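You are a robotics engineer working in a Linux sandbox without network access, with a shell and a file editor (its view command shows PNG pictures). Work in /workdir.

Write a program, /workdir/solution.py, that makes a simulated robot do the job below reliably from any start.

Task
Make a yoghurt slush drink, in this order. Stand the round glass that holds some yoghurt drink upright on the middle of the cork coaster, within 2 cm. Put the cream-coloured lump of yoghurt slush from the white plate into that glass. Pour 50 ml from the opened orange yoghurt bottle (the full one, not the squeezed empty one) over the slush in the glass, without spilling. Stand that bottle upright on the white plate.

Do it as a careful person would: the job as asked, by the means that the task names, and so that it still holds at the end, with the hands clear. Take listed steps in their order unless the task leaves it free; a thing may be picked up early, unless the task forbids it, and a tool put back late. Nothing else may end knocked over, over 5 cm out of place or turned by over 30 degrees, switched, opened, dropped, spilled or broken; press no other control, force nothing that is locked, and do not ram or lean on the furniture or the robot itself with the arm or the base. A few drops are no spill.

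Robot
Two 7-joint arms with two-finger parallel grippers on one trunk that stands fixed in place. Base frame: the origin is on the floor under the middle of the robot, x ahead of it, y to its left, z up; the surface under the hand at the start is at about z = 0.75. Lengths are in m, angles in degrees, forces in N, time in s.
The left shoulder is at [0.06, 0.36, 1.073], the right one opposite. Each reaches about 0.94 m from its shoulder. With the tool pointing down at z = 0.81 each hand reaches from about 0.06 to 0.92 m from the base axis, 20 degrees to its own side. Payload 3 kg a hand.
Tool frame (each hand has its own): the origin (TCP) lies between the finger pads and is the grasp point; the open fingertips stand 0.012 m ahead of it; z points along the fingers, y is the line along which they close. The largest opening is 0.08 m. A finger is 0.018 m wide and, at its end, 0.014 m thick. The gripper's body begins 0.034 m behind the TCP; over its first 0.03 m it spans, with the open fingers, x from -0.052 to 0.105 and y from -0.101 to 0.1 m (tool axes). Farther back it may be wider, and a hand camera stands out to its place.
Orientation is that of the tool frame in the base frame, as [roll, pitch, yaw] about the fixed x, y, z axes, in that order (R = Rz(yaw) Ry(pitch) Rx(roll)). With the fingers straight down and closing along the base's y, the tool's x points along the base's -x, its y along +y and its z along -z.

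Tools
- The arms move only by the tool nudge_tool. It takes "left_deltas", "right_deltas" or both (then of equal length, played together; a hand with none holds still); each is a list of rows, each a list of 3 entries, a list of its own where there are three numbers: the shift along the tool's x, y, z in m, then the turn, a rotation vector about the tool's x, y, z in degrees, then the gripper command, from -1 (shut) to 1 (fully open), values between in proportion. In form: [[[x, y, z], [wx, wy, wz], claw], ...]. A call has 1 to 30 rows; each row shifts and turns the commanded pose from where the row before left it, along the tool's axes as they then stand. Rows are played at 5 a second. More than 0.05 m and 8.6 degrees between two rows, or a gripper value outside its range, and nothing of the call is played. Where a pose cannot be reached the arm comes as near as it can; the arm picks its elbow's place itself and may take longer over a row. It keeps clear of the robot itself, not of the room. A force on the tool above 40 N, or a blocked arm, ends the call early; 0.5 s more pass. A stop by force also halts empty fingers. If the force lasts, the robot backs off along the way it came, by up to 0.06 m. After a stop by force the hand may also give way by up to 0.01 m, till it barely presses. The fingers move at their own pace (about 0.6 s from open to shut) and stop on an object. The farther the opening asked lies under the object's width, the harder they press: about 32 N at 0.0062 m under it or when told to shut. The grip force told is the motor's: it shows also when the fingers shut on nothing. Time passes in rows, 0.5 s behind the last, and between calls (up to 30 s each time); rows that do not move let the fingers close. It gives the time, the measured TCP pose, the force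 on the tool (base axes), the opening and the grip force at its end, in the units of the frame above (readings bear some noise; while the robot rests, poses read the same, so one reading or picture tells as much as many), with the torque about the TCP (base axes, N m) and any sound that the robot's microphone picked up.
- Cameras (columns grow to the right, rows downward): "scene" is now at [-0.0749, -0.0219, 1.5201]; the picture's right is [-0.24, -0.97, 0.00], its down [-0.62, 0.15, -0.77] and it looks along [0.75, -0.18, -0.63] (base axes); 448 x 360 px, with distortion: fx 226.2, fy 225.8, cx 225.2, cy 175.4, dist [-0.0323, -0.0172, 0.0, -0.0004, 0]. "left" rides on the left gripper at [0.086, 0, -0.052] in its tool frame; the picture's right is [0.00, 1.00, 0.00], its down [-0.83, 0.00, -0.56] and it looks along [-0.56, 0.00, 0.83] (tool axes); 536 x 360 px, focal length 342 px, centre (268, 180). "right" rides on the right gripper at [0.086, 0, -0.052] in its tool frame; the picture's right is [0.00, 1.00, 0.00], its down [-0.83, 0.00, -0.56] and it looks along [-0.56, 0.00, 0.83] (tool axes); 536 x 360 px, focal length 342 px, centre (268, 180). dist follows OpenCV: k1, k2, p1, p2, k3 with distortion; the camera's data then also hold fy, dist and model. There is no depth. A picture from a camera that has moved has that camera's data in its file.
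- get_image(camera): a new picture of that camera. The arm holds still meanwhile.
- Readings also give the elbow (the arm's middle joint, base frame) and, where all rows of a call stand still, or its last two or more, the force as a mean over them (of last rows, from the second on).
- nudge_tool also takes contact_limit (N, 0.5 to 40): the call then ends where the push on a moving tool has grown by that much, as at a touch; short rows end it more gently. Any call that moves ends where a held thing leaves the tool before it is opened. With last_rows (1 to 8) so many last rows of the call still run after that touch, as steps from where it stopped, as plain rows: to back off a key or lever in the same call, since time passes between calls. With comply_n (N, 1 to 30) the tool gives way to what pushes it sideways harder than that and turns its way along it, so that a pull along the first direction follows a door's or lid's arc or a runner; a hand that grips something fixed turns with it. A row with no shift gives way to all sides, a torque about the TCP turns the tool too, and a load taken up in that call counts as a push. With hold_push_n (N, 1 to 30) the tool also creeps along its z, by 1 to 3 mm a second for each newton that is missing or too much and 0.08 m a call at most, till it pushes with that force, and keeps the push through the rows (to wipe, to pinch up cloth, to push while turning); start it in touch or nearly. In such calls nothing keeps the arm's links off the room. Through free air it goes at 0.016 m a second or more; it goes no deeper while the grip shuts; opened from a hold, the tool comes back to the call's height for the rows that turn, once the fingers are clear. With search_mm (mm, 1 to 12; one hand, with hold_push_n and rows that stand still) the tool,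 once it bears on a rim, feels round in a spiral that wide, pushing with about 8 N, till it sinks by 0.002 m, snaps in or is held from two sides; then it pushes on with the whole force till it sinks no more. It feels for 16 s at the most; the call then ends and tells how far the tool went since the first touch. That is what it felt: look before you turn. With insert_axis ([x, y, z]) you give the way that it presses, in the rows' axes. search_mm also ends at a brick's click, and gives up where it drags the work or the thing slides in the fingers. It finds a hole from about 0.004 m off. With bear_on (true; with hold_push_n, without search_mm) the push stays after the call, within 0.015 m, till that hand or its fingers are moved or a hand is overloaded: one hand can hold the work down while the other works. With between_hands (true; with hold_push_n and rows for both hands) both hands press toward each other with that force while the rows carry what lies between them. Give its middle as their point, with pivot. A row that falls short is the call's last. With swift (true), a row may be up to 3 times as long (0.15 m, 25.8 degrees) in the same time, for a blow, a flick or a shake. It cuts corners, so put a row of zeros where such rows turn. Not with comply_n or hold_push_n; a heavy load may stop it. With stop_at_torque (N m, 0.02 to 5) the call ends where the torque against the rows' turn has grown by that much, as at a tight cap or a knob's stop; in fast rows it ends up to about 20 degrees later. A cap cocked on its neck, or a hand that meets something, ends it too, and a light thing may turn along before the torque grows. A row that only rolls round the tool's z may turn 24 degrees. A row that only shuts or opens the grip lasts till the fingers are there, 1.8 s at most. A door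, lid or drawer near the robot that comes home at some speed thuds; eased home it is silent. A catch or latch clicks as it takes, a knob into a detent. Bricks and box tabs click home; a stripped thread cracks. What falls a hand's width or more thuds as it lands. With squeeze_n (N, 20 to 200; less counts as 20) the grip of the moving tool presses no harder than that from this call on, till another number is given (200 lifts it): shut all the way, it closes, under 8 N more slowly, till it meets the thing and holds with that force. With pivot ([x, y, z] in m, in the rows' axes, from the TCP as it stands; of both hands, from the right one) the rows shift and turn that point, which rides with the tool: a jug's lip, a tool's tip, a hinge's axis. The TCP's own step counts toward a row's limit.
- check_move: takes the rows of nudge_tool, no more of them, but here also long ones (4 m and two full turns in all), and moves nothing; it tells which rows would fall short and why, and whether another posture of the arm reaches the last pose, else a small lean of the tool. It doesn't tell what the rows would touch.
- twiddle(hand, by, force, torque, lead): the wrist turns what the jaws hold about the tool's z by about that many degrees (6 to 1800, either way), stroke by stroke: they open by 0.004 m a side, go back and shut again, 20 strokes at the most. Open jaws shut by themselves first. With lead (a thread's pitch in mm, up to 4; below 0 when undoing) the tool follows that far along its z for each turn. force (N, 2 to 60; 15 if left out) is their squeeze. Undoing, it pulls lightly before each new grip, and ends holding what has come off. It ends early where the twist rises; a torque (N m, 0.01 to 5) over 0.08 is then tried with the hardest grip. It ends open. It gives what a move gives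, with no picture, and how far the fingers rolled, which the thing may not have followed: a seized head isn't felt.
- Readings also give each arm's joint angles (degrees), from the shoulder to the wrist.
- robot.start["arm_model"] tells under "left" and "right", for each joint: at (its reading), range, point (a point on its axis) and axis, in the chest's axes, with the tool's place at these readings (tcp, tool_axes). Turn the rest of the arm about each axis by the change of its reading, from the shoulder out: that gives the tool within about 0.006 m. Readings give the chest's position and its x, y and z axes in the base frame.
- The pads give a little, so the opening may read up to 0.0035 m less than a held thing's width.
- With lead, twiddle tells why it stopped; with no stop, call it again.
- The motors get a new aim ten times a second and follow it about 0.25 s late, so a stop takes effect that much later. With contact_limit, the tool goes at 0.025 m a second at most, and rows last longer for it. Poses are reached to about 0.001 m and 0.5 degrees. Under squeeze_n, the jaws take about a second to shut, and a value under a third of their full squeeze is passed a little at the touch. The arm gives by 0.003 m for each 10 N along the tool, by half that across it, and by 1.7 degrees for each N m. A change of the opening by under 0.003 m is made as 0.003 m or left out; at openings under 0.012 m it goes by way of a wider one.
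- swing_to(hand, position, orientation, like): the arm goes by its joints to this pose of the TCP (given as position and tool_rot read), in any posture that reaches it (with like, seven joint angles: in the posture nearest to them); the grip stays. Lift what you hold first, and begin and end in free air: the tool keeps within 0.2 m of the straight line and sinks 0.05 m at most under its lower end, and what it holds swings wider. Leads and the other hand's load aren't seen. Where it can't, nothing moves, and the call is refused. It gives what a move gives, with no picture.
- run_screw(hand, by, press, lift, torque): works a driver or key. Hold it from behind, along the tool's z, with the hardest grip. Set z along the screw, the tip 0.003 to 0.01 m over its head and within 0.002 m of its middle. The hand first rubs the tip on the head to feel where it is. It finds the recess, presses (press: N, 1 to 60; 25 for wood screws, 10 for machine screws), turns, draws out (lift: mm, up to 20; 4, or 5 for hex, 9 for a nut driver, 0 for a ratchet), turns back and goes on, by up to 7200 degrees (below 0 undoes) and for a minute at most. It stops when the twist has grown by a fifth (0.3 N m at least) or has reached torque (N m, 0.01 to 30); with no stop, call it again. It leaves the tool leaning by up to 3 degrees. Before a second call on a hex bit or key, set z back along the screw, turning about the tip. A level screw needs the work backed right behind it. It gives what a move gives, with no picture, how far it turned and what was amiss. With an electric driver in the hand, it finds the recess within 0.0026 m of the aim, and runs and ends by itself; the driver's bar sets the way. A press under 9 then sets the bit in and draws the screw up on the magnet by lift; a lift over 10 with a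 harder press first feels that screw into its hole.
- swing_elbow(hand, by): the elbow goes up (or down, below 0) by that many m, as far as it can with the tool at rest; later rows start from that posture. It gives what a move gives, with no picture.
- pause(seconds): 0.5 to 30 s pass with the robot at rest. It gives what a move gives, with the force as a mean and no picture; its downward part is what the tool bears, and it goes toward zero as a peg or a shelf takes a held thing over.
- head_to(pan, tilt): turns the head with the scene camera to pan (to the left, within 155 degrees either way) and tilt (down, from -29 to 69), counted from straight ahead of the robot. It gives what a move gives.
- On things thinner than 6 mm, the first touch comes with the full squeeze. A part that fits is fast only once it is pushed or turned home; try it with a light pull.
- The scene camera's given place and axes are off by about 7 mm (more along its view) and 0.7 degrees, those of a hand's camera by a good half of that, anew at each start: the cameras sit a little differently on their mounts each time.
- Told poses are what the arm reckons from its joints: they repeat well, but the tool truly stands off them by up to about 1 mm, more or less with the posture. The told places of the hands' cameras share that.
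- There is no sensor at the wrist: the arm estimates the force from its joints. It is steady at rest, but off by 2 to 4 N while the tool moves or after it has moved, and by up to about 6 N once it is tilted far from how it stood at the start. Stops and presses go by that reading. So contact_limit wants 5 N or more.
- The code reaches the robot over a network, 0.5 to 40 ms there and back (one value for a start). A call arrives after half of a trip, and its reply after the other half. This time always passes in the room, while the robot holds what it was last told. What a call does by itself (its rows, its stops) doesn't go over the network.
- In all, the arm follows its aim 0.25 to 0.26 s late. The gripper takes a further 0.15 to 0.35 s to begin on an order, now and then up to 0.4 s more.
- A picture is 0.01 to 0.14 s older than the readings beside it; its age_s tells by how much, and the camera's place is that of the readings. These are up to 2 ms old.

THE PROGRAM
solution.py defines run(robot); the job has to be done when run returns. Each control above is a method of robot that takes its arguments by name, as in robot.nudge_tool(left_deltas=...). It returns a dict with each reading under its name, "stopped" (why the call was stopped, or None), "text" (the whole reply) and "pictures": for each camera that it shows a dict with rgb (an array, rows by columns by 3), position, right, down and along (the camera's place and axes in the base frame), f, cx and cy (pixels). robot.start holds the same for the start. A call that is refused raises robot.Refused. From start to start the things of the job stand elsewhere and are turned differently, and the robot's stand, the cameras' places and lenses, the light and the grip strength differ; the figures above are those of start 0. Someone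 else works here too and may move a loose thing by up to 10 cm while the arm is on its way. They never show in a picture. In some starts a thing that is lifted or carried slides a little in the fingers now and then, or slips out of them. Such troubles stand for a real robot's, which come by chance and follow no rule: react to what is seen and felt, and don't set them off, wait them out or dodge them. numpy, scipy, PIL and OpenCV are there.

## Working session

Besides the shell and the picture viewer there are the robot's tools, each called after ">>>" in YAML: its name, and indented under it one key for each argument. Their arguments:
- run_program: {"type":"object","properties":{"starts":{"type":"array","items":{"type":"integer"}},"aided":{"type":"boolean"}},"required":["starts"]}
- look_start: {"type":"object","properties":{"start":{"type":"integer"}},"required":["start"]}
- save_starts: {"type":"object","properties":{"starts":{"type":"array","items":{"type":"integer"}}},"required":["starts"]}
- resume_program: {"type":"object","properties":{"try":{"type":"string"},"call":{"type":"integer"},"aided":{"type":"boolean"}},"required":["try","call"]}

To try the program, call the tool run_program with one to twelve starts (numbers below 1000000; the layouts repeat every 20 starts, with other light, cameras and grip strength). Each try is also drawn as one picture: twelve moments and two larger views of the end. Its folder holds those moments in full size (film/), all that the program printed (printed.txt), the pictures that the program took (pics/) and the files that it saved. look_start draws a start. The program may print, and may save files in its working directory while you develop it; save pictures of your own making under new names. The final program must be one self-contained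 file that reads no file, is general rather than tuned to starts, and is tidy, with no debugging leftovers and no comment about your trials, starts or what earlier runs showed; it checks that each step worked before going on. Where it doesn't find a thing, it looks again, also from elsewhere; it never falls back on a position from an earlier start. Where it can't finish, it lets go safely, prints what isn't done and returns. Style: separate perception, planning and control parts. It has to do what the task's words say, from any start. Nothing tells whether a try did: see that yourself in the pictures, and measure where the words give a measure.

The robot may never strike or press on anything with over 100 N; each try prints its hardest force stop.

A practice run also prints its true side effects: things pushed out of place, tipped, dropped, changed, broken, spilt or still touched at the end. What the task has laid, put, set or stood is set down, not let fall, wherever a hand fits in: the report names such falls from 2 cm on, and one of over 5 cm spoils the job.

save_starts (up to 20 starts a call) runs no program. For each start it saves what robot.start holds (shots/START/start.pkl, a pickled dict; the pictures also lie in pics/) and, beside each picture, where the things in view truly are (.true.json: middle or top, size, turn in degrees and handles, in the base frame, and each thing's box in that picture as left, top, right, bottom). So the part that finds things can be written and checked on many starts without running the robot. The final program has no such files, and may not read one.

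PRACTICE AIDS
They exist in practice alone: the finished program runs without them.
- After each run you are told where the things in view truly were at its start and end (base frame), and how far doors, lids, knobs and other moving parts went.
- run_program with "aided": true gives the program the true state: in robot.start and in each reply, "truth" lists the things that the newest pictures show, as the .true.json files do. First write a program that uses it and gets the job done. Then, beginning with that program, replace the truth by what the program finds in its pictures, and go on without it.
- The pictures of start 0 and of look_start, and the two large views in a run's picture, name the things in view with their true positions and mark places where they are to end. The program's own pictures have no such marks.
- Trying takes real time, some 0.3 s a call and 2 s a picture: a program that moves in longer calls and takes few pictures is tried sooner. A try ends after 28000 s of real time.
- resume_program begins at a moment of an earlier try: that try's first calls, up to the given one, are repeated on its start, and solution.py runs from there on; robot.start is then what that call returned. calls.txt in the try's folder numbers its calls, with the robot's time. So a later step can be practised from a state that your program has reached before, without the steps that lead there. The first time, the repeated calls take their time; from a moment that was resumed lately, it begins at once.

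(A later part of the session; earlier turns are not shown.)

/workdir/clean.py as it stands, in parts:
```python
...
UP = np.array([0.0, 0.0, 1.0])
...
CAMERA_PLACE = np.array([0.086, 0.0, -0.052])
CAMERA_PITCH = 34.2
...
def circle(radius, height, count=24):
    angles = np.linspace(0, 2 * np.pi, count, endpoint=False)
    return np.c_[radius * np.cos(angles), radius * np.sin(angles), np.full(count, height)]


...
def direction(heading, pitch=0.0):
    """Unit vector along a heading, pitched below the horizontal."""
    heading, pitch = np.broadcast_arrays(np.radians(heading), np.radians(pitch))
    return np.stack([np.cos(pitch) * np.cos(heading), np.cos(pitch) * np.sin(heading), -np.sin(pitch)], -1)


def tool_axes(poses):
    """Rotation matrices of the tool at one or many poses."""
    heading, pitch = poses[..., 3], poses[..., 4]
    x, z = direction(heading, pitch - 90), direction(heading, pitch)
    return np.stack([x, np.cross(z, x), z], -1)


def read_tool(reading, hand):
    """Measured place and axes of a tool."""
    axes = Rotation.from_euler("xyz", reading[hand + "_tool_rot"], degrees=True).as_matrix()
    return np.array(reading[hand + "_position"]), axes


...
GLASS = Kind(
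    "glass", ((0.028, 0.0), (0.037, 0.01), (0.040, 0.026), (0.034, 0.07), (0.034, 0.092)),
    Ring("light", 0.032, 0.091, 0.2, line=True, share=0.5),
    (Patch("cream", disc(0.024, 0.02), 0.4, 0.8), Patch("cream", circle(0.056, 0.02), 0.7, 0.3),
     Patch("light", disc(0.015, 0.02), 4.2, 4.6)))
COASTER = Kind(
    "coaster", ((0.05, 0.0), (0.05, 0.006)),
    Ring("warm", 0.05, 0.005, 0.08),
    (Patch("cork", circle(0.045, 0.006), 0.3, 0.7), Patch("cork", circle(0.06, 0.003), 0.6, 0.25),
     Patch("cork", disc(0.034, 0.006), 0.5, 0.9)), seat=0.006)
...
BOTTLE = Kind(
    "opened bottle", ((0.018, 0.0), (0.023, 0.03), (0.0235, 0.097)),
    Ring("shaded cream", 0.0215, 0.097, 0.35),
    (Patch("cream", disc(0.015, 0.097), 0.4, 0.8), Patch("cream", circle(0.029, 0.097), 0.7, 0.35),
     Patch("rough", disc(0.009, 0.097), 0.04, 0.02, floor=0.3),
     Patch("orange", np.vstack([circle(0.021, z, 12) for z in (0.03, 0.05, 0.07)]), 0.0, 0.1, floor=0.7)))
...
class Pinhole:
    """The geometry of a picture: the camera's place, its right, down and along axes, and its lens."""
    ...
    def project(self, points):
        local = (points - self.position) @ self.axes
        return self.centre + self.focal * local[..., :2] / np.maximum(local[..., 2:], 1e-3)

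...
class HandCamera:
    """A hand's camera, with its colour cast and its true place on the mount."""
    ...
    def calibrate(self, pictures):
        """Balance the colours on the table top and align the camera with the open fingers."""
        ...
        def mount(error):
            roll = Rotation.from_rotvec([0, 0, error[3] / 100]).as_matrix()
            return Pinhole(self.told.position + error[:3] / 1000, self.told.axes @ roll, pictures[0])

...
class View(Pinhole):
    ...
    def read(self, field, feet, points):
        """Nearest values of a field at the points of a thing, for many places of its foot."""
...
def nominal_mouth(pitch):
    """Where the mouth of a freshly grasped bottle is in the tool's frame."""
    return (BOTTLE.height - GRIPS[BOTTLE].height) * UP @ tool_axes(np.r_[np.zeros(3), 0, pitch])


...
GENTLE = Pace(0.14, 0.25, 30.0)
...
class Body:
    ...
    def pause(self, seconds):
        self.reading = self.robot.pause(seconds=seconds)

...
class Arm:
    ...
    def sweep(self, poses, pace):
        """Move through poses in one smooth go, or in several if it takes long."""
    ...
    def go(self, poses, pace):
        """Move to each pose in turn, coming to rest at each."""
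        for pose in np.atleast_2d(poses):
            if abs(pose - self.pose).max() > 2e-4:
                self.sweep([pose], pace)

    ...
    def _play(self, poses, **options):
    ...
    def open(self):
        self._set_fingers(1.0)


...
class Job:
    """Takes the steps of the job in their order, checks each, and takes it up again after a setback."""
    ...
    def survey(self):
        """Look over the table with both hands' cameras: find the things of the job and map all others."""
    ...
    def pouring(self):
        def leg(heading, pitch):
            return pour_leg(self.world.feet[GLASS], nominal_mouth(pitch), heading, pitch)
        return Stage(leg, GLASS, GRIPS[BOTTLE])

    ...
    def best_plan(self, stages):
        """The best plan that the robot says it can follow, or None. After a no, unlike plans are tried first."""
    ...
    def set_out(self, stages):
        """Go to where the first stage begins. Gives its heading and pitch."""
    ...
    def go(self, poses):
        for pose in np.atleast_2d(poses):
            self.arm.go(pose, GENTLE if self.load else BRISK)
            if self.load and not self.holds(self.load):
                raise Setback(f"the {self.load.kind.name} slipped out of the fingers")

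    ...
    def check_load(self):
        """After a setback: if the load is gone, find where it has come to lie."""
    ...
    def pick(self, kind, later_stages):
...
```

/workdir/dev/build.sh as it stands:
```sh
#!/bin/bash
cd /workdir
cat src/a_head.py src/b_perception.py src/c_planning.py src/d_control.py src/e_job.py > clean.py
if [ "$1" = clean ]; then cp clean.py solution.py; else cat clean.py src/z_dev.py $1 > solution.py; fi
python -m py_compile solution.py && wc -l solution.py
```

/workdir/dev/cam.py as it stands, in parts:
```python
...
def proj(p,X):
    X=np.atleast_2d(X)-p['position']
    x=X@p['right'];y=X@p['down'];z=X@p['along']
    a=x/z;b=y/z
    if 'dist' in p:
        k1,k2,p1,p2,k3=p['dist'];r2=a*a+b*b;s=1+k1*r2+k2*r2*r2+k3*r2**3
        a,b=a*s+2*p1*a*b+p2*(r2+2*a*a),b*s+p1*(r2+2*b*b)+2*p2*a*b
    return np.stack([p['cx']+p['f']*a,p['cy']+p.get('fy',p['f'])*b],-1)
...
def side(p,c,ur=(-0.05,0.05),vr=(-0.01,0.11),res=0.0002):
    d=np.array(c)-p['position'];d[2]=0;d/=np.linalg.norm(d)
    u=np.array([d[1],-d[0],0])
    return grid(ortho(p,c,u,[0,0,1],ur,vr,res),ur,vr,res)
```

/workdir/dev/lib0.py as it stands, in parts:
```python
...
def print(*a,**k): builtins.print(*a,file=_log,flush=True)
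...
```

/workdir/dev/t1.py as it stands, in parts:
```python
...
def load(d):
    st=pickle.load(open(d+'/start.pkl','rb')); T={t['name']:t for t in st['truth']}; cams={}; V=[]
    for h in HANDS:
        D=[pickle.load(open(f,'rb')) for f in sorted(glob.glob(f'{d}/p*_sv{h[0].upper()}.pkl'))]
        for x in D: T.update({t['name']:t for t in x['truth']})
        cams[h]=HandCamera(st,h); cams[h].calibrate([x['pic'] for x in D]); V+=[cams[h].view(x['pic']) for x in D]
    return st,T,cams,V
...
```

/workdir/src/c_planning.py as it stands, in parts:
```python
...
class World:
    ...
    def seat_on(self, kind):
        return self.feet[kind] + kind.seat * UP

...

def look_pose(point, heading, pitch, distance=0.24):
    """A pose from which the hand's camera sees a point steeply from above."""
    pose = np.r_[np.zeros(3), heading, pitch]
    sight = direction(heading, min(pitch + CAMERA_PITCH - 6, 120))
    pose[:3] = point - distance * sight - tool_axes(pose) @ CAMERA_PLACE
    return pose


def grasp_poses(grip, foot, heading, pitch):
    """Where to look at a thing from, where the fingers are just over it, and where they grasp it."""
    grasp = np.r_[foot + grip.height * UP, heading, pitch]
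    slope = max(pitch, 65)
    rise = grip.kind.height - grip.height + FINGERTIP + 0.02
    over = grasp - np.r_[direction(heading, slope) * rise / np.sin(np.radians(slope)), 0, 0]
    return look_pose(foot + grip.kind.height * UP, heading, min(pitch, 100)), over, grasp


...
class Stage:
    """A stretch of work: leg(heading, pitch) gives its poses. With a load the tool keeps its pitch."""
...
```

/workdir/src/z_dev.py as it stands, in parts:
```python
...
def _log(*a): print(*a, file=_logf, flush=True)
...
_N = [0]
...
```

>>> resume_program:
  try: "runs/010_start0"
  call: 94
  aided: true

```text
start 0: the program crashed; ended at 244 s after 47 calls; force stops 0; side effects: yoghurt open tipped; spilled 88 ml or g; glass is still touched; yoghurt open is still touched; something was spilt; picture: runs/016_start0/film.png
truly, at the start (base frame, m): round glass middle [0.852, -0.159, 0.796], turned -90.0 degrees; coaster middle [0.58, 0.002, 0.753], turned 48.0 degrees; lump of yoghurt slush middle [0.49, -0.23, 0.777], turned -90.0 degrees; opened yoghurt bottle middle [0.754, 0.256, 0.799], turned -10.0 degrees; side plate middle [0.49, -0.23, 0.76], turned -90.0 degrees; green ice cream ball middle [0.631, -0.388, 0.779], turned -50.0 degrees; blue ice cream ball middle [0.613, -0.42, 0.779], turned -10.0 degrees; green ice cream ball middle [0.668, -0.388, 0.779], turned -90.0 degrees; blue ice cream ball middle [0.63, -0.408, 0.767], turned 110.0 degrees; green ice cream ball middle [0.65, -0.395, 0.767], turned 70.0 degrees; small bowl middle [0.65, -0.42, 0.773], turned -90.0 degrees; green ice cream ball middle [0.628, -0.433, 0.767], turned 150.0 degrees; green ice cream ball middle [0.65, -0.42, 0.767], turned -90.0 degrees; blue ice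 cream ball middle [0.687, -0.421, 0.779], turned -130.0 degrees; mug middle [0.57, 0.245, 0.797], turned 110.0 degrees; green ice cream ball middle [0.671, -0.408, 0.767], turned 30.0 degrees
truly, at the end (base frame, m): round glass middle [0.584, 0.002, 0.802], turned -75.0 degrees; coaster middle [0.583, 0.002, 0.753], turned 48.0 degrees; opened yoghurt bottle middle [0.407, -0.04, 0.851], turned -67.0 degrees; side plate middle [0.49, -0.23, 0.76], turned -90.0 degrees; mug middle [0.57, 0.245, 0.797], turned 110.0 degrees; green ice cream ball middle [0.631, -0.388, 0.779], turned -50.0 degrees; tall glass middle [0.59, 0.35, 0.825], turned -90.0 degrees; green ice cream ball middle [0.65, -0.395, 0.767], turned 70.0 degrees; green ice cream ball middle [0.668, -0.388, 0.779], turned -90.0 degrees; blue ice cream ball middle [0.63, -0.408, 0.767], turned 110.0 degrees; blue ice cream ball middle [0.613, -0.42, 0.779], turned -10.0 degrees
Traceback (most recent call last):
  File "solution.py", line 1361, in run
    x.L._play(np.array([P(a) for a in np.linspace(20, top, int((top - 20) / 3) + 2)[1:]]))
    ~~~~~~~~~^^^^^^^^^^^^^^^^^^^^^^^^^^^^^^^^^^^^^^^^^^^^^^^^^^^^^^^^^^^^^^^^^^^^^^^^^^^^^
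  File "solution.py", line 903, in _play
    raise Setback(f"the {self.hand} arm did not get through a move ({stopped or 'it fell short'})")
<run_path>.Setback: the left arm did not get through a move (it fell short)
```

```bash
cd /workdir; grep -E "pic| l n" runs/016_start0/log.txt | cut -c1-150 | tail -14; python - <<'E'
import pickle,glob,numpy as np,cv2
from PIL import Image
fs=sorted(glob.glob('runs/016_start0/p*_l[0u]*.pkl'))+glob.glob('runs/015_start0/p*_lu*.pkl'); ims=[]
for f in fs:
    im=pickle.load(open(f,'rb'))['pic']['rgb'][230:,138:398]; im=(255*(im/255.)**0.7).astype(np.uint8)
    im=cv2.resize(im,None,fx=1.7,fy=1.7,interpolation=cv2.INTER_CUBIC); cv2.putText(im,f.split('/')[-1],(2,12),0,0.45,(255,0,0),1); ims.append(im)
while len(ims)%3: ims.append(ims[0]*0)
Image.fromarray(np.vstack([np.hstack(ims[i:i+3]) for i in range(0,len(ims),3)])).save('pics/a.png')
E
```

```text
    t203.4 l n16 [0.3855, -0.0428, 0.9084] w 0.0426 F [1.0, 0.8, -2.3] q [65, 10, -5, 136, -68, 45, -50] 
pic 9 u57 205.4 ([0.386, -0.043, 0.878], 0) 22:14:10
    t207.4 l n7 [0.4274, -0.0314, 0.8677] w 0.0426 F [2.8, 1.3, -1.2] q [57, 16, -8, 133, -46, 28, -75] 
    t211.3 l n17 [0.4286, -0.0306, 0.8459] w 0.0426 F [1.5, 1.8, -1.3] q [21, 27, 21, 119, 15, 51, -135] 
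pic 10 t69 214.3 ([0.402, -0.038, 0.836], 69) 22:15:09
    t218.6 l n19 [0.3854, -0.0426, 0.9078] w 0.0426 F [-0.3, 0.8, -3.6] q [68, 10, -8, 136, -68, 44, -49] 
pic 11 u69 220.7 ([0.386, -0.043, 0.878], 0) 22:15:44
    t222.7 l n7 [0.4268, -0.0318, 0.8673] w 0.0426 F [1.4, 1.8, -1.6] q [56, 16, -8, 134, -46, 27, -74] 
    t227.0 l n19 [0.4315, -0.0313, 0.8492] w 0.0426 F [-0.3, -0.7, 4.4] q [21, 29, 19, 116, 19, 57, -138] 
pic 12 t76 230.0 ([0.405, -0.038, 0.841], 74) 22:16:50
    t234.8 l n21 [0.3856, -0.0421, 0.906] w 0.0426 F [1.4, 3.9, -4.0] q [68, 10, -8, 136, -67, 44, -51] 
pic 13 u76 236.8 ([0.386, -0.042, 0.876], 1) 22:17:33
    t238.7 l n7 [0.4272, -0.0313, 0.8671] w 0.0426 F [0.1, 1.4, -1.5] q [60, 16, -11, 134, -45, 26, -76] 
    t243.7 l n22 [0.435, -0.0319, 0.8562] w 0.0422 F [-4.6, -0.5, 21.0] q [20, 30, 19, 112, 21, 62, -140] 
```

View /workdir/pics/a.png

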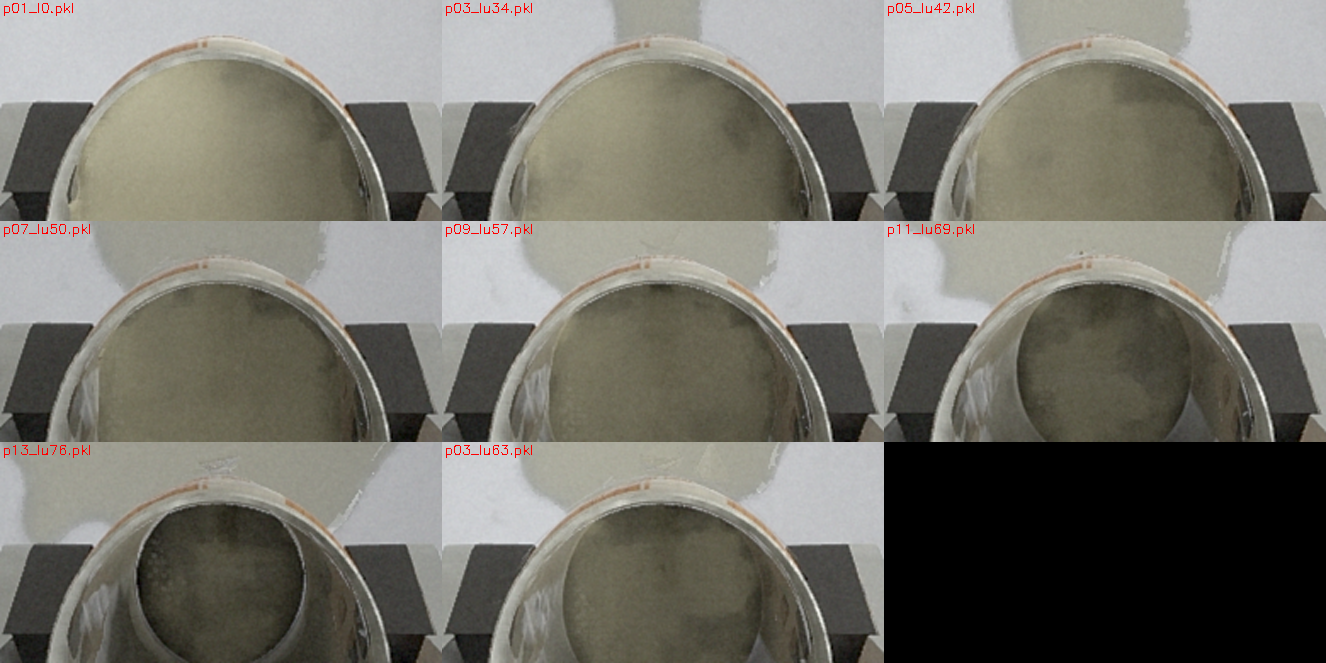

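```bash
cd /workdir; cat > dev/b1.py <<'E'
import sys; sys.path.insert(0,'/workdir'); sys.path.insert(0,'/workdir/dev')
import pickle,glob,numpy as np,cv2
from PIL import Image
from cam import proj
ims=[]
fs=['runs/010_start0/p27.pkl','runs/010_start0/p28.pkl','runs/010_start13/p31.pkl','runs/010_start13/p32.pkl','runs/010_start13/p35.pkl','runs/010_start13/p36.pkl']
for r in sorted(glob.glob('runs/00[67]_start*')):
    best=None
    for f in sorted(glob.glob(r+'/p*.pkl')):
        d=pickle.load(open(f,'rb')); t=d['truth']; t=t if isinstance(t,dict) else {x['name']:x for x in t}
        if 'opened yoghurt bottle' not in t: continue
        c=np.array(t['opened yoghurt bottle']['centre'])+[0,0,0.048]; q=proj(d['pic'],c)[0]; dist=np.linalg.norm(c-d['pic']['position'])
        if 60<q[0]<470 and 50<q[1]<310 and (best is None or dist<best[0]): best=(dist,f)
    if best: fs.append(best[1])
for f in fs:
    d=pickle.load(open(f,'rb')); t=d['truth']; t=t if isinstance(t,dict) else {x['name']:x for x in t}
    c=np.array(t['opened yoghurt bottle']['centre'])+[0,0,0.048]; q=proj(d['pic'],c)[0]; dist=np.linalg.norm(c-d['pic']['position'])
    h=342*0.032/dist; M=np.array([[2*h/260,0,q[0]-h],[0,2*h/260,q[1]-h]])
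    im=cv2.warpAffine(d['pic']['rgb'],M,(260,260),flags=cv2.INTER_CUBIC|cv2.WARP_INVERSE_MAP)
    cv2.putText(im,f[5:-4]+f' {dist:.2f}',(2,12),0,0.42,(255,0,0),1); ims.append(im)
while len(ims)%5: ims.append(ims[0]*0)
Image.fromarray(np.vstack([np.hstack(ims[i:i+5]) for i in range(0,len(ims),5)])).save('pics/a.png')
E
python dev/b1.py
```

```text
(no output)
```

View /workdir/pics/a.png

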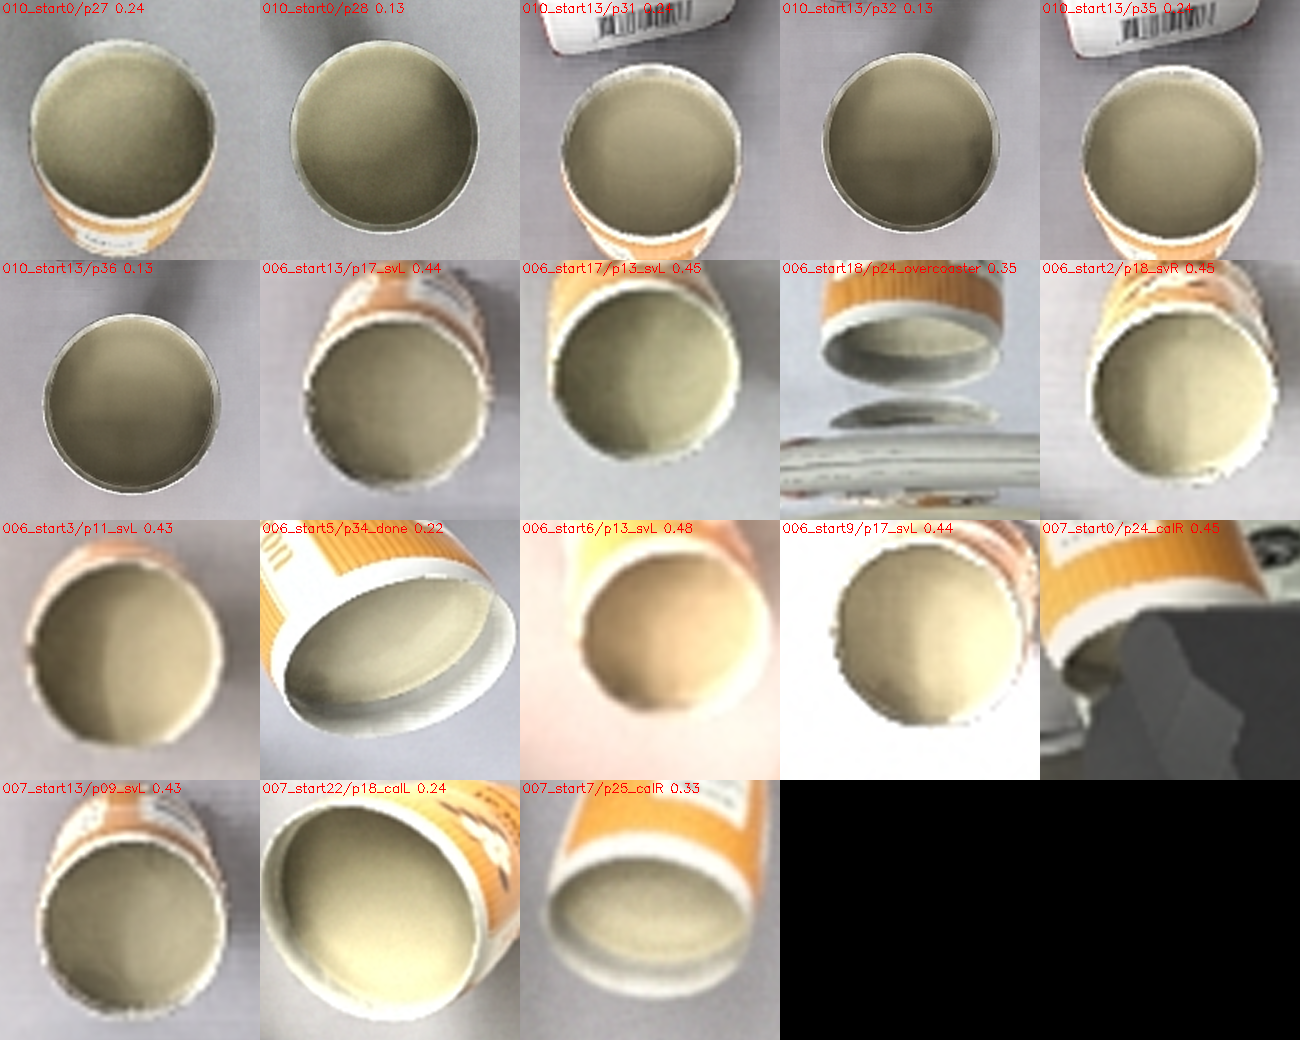

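```bash
cd /workdir; cat > dev/dl.py <<'E'
import sys; sys.path.insert(0,'/workdir'); sys.path.insert(0,'/workdir/dev')
import pickle,glob,os,numpy as np,cv2
from PIL import Image
import clean as S
np.set_printoptions(precision=4,suppress=True,linewidth=200)
def L(f): return pickle.load(open(f,'rb'))
_C={}
def cams(run):
    if run not in _C:
        f=f'{run}/cams.pkl'; st=L(f'{run}/start.pkl'); out={h:S.HandCamera(st,h) for h in S.HANDS}
        if os.path.exists(f):
            for h,(g,p,a) in L(f).items(): out[h].gains=g; out[h].mount=S.Pinhole(p,a,st['pictures'][h])
        else:
            ds=[L(x) for x in sorted(glob.glob(f'{run}/p[0-9][0-9].pkl'))[:15]]
            for h in S.HANDS: out[h].calibrate([d['pic'] for d in ds if d['hand']==h])
            pickle.dump({h:(c.gains,c.mount.position,c.mount.axes) for h,c in out.items()},open(f,'wb'))
        _C[run]=out
    return _C[run]
def view(f,run=None,blockers=()):
    d=L(f); h=d['hand']; v=cams(run or os.path.dirname(f))[h].view(d['pic'],d['read'][h+'_grip_width'],blockers)
    return d,v
def crop(im,x0,y0,x1,y1,s,curves=(),gamma=1.0,tag=''):
    im=np.ascontiguousarray(im[y0:y1,x0:x1]); 
    if im.ndim==2: im=np.repeat(im[...,None],3,2)
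    im=(255*(np.clip(im,0,255)/255.)**gamma).astype(np.uint8); im=cv2.resize(im,None,fx=s,fy=s,interpolation=cv2.INTER_CUBIC)
    for px,col in curves:
        for p in (px-[x0,y0]+0.5)*s-0.5:
            if np.isfinite(p).all() and abs(p).max()<5000: cv2.circle(im,(int(round(p[0])),int(round(p[1]))),1,col,-1)
    cv2.putText(im,tag,(2,12),0,0.42,(255,0,0),1)
    return im
def sheet(ims,cols,out='pics/a.png'):
    ims=list(ims)
    while len(ims)%cols: ims.append(ims[0]*0)
    Image.fromarray(np.vstack([np.hstack(ims[i:i+cols]) for i in range(0,len(ims),cols)])).save(out)
E
cat > dev/b2.py <<'E'
from dl import *
from cam import side
ims=[]
for f,run in (('runs/016_start0/p01_l0.pkl','runs/010_start0'),('runs/015_start0/p03_lu63.pkl','runs/010_start0'),('runs/010_start13/p40.pkl',None),('runs/010_start13/p41.pkl',None)):
    d,v=view(f,run); place,axes=S.read_tool(d['read'],'left'); m=place+axes@S.nominal_mouth(46)
    t=d['truth']['opened yoghurt bottle']; print(m, t['centre'], t['foot_top_z'])
    ims.append(crop(d['pic']['rgb'],148,230,388,360,2.75,[(v.project(m+S.circle(0.0215,0,40)),(0,255,0)),(v.project(m+S.circle(0.0235,0,40)),(255,0,255))],0.75,f))
sheet(ims,2)
a=np.array(Image.open('pics/a.png'))
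d=L('runs/014_start0/p07_r0b.pkl'); e=L('runs/011_start0/p01_r0.pkl'); ss=[]
for q in (d,e,L('runs/013_start0/p01_r15.pkl')):
    c=np.array(q['truth']['opened yoghurt bottle']['centre'])-[0,0,0.0485]
    ss.append(side(q['pic'],c,(-0.044,0.044),(-0.005,0.09),0.0002)[:,:440])
Image.fromarray(np.vstack([a,np.hstack(ss)[:,:a.shape[1]]])).save('pics/a.png')
E
dev/build.sh >/dev/null; python dev/b2.py
```

```text
[ 0.3861 -0.0434  0.9282] [0.386, -0.044, 0.879] [0.83, 0.928]
[ 0.3847 -0.043   0.9266] [0.385, -0.043, 0.878] [0.829, 0.926]
[ 0.4954 -0.0413  0.9326] [0.497, -0.039, 0.884] [0.835, 0.932]
[ 0.4951 -0.0413  0.9319] [0.497, -0.04, 0.883] [0.834, 0.932]
```

View /workdir/pics/a.png

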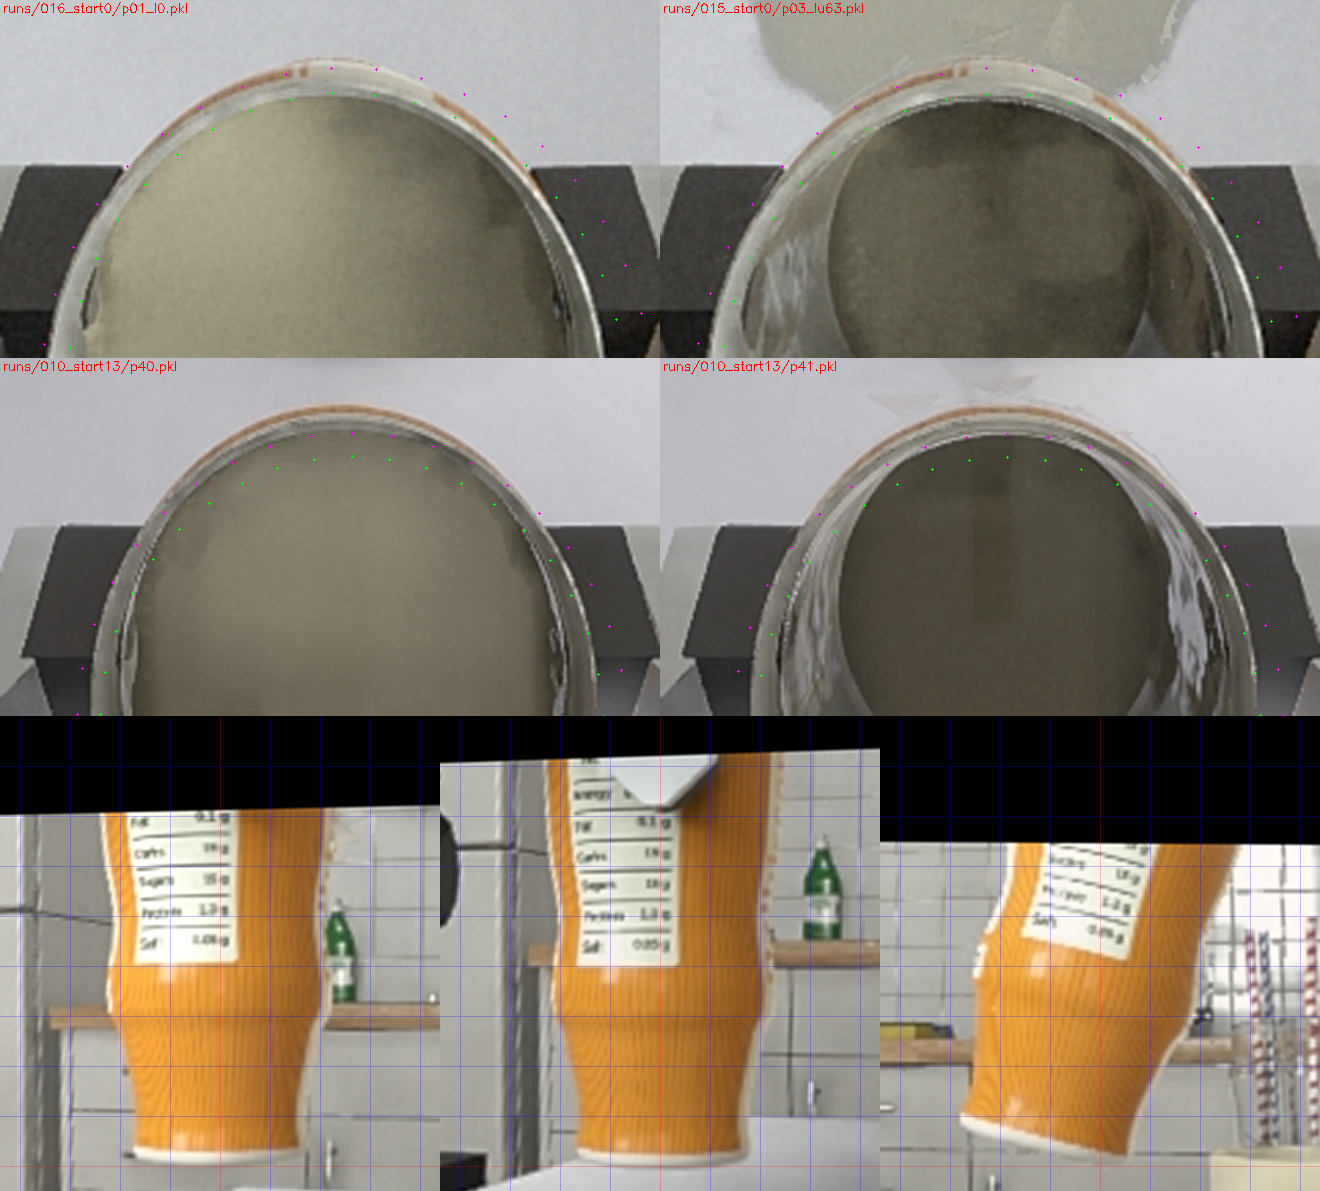

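```bash
cd /workdir; python - <<'E'
p='src/c_planning.py'; s=open(p).read()
old=s[s.index('def look_pose'):s.index('def grasp_poses')]
s=s.replace(old,'''def look_pose(point, heading, pitch, distance=0.24, slant=30.0):
    """A pose from which the hand's camera sees a point from above, looking back by no more than slant."""
    pose = np.r_[np.zeros(3), heading, pitch]
    sight = direction(heading, min(pitch + CAMERA_PITCH - 6, 90 + slant))
    pose[:3] = point - distance * sight - tool_axes(pose) @ CAMERA_PLACE
    return pose


''')
open(p,'w').write(s)
E
cat > dev/x_c1.py <<'E'

def pp(glass, mouth, heading, pitch, tilt, inset=0.018, t0=18, room=0.002):
    angle = np.radians(max(tilt, 1))
    height = min(0.075, (inset * np.cos(angle) + room) / np.sin(angle))
    back = GLASS.profile[-1][0] - np.interp(tilt, [0, t0], [-0.03, inset])
    lip = glass + (GLASS.height + height) * UP - back * direction(heading)
    pose = np.r_[np.zeros(3), heading, pitch + tilt]
    pose[:3] = lip - BOTTLE.radius * direction(heading, tilt) - tool_axes(pose) @ mouth
    return pose

def run(robot):
    j = Job(robot); j.survey()
    top = j.world.feet[BOTTLE] + BOTTLE.height * UP
    h0, _ = j.set_out([Stage(lambda h, p: look_pose(top, h, p, 0.17, 45)[None], None, None, (107,))]); j.view()
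    for dh, slant, pitch, dist in ((0, 55, 117, 0.17), (90, 45, 107, 0.17), (-90, 45, 107, 0.17), (-90, 30, 95, 0.17)):
        st = Stage(lambda h, p: look_pose(top, h, p, dist, slant)[None], None, None, (pitch,))
        j.planner.HEADINGS = (np.array([-15., 0, 15]) + h0 + dh + 180) % 360 - 180
        plan = j.best_plan([st])
        if plan: j.go(plan.route); j.view(); _log('gauge', _N[0], plan.choices)
    del j.planner.HEADINGS
    j.world.feet[GLASS] = g = j.world.seat_on(COASTER)
    for _ in range(3):
        try:
            j.pick(BOTTLE, [j.pouring()]); heading, pitch = j.set_out([j.pouring()]); break
        except Setback as e:
            _log('setback', e); j.check_load()
    P = lambda a: pp(g, j.mouth, heading, pitch, a)
    j.go(P(0)); j.body.pause(1.5); j.view(); _log('held', _N[0])
    j.arm.sweep([P(a) for a in np.linspace(4, 20, 6)], GENTLE); j.view()
    j.arm._play(np.array([P(a) for a in np.linspace(20, 63, 16)[1:]]))
    j.body.pause(2.5); j.view()
    j.arm.sweep([P(a) for a in np.linspace(63, 0, 30)], GENTLE); j.body.pause(1.5); j.view(); _log('after', _N[0])
E
dev/build.sh dev/x_c1.py
```

```text
1362 solution.py
```

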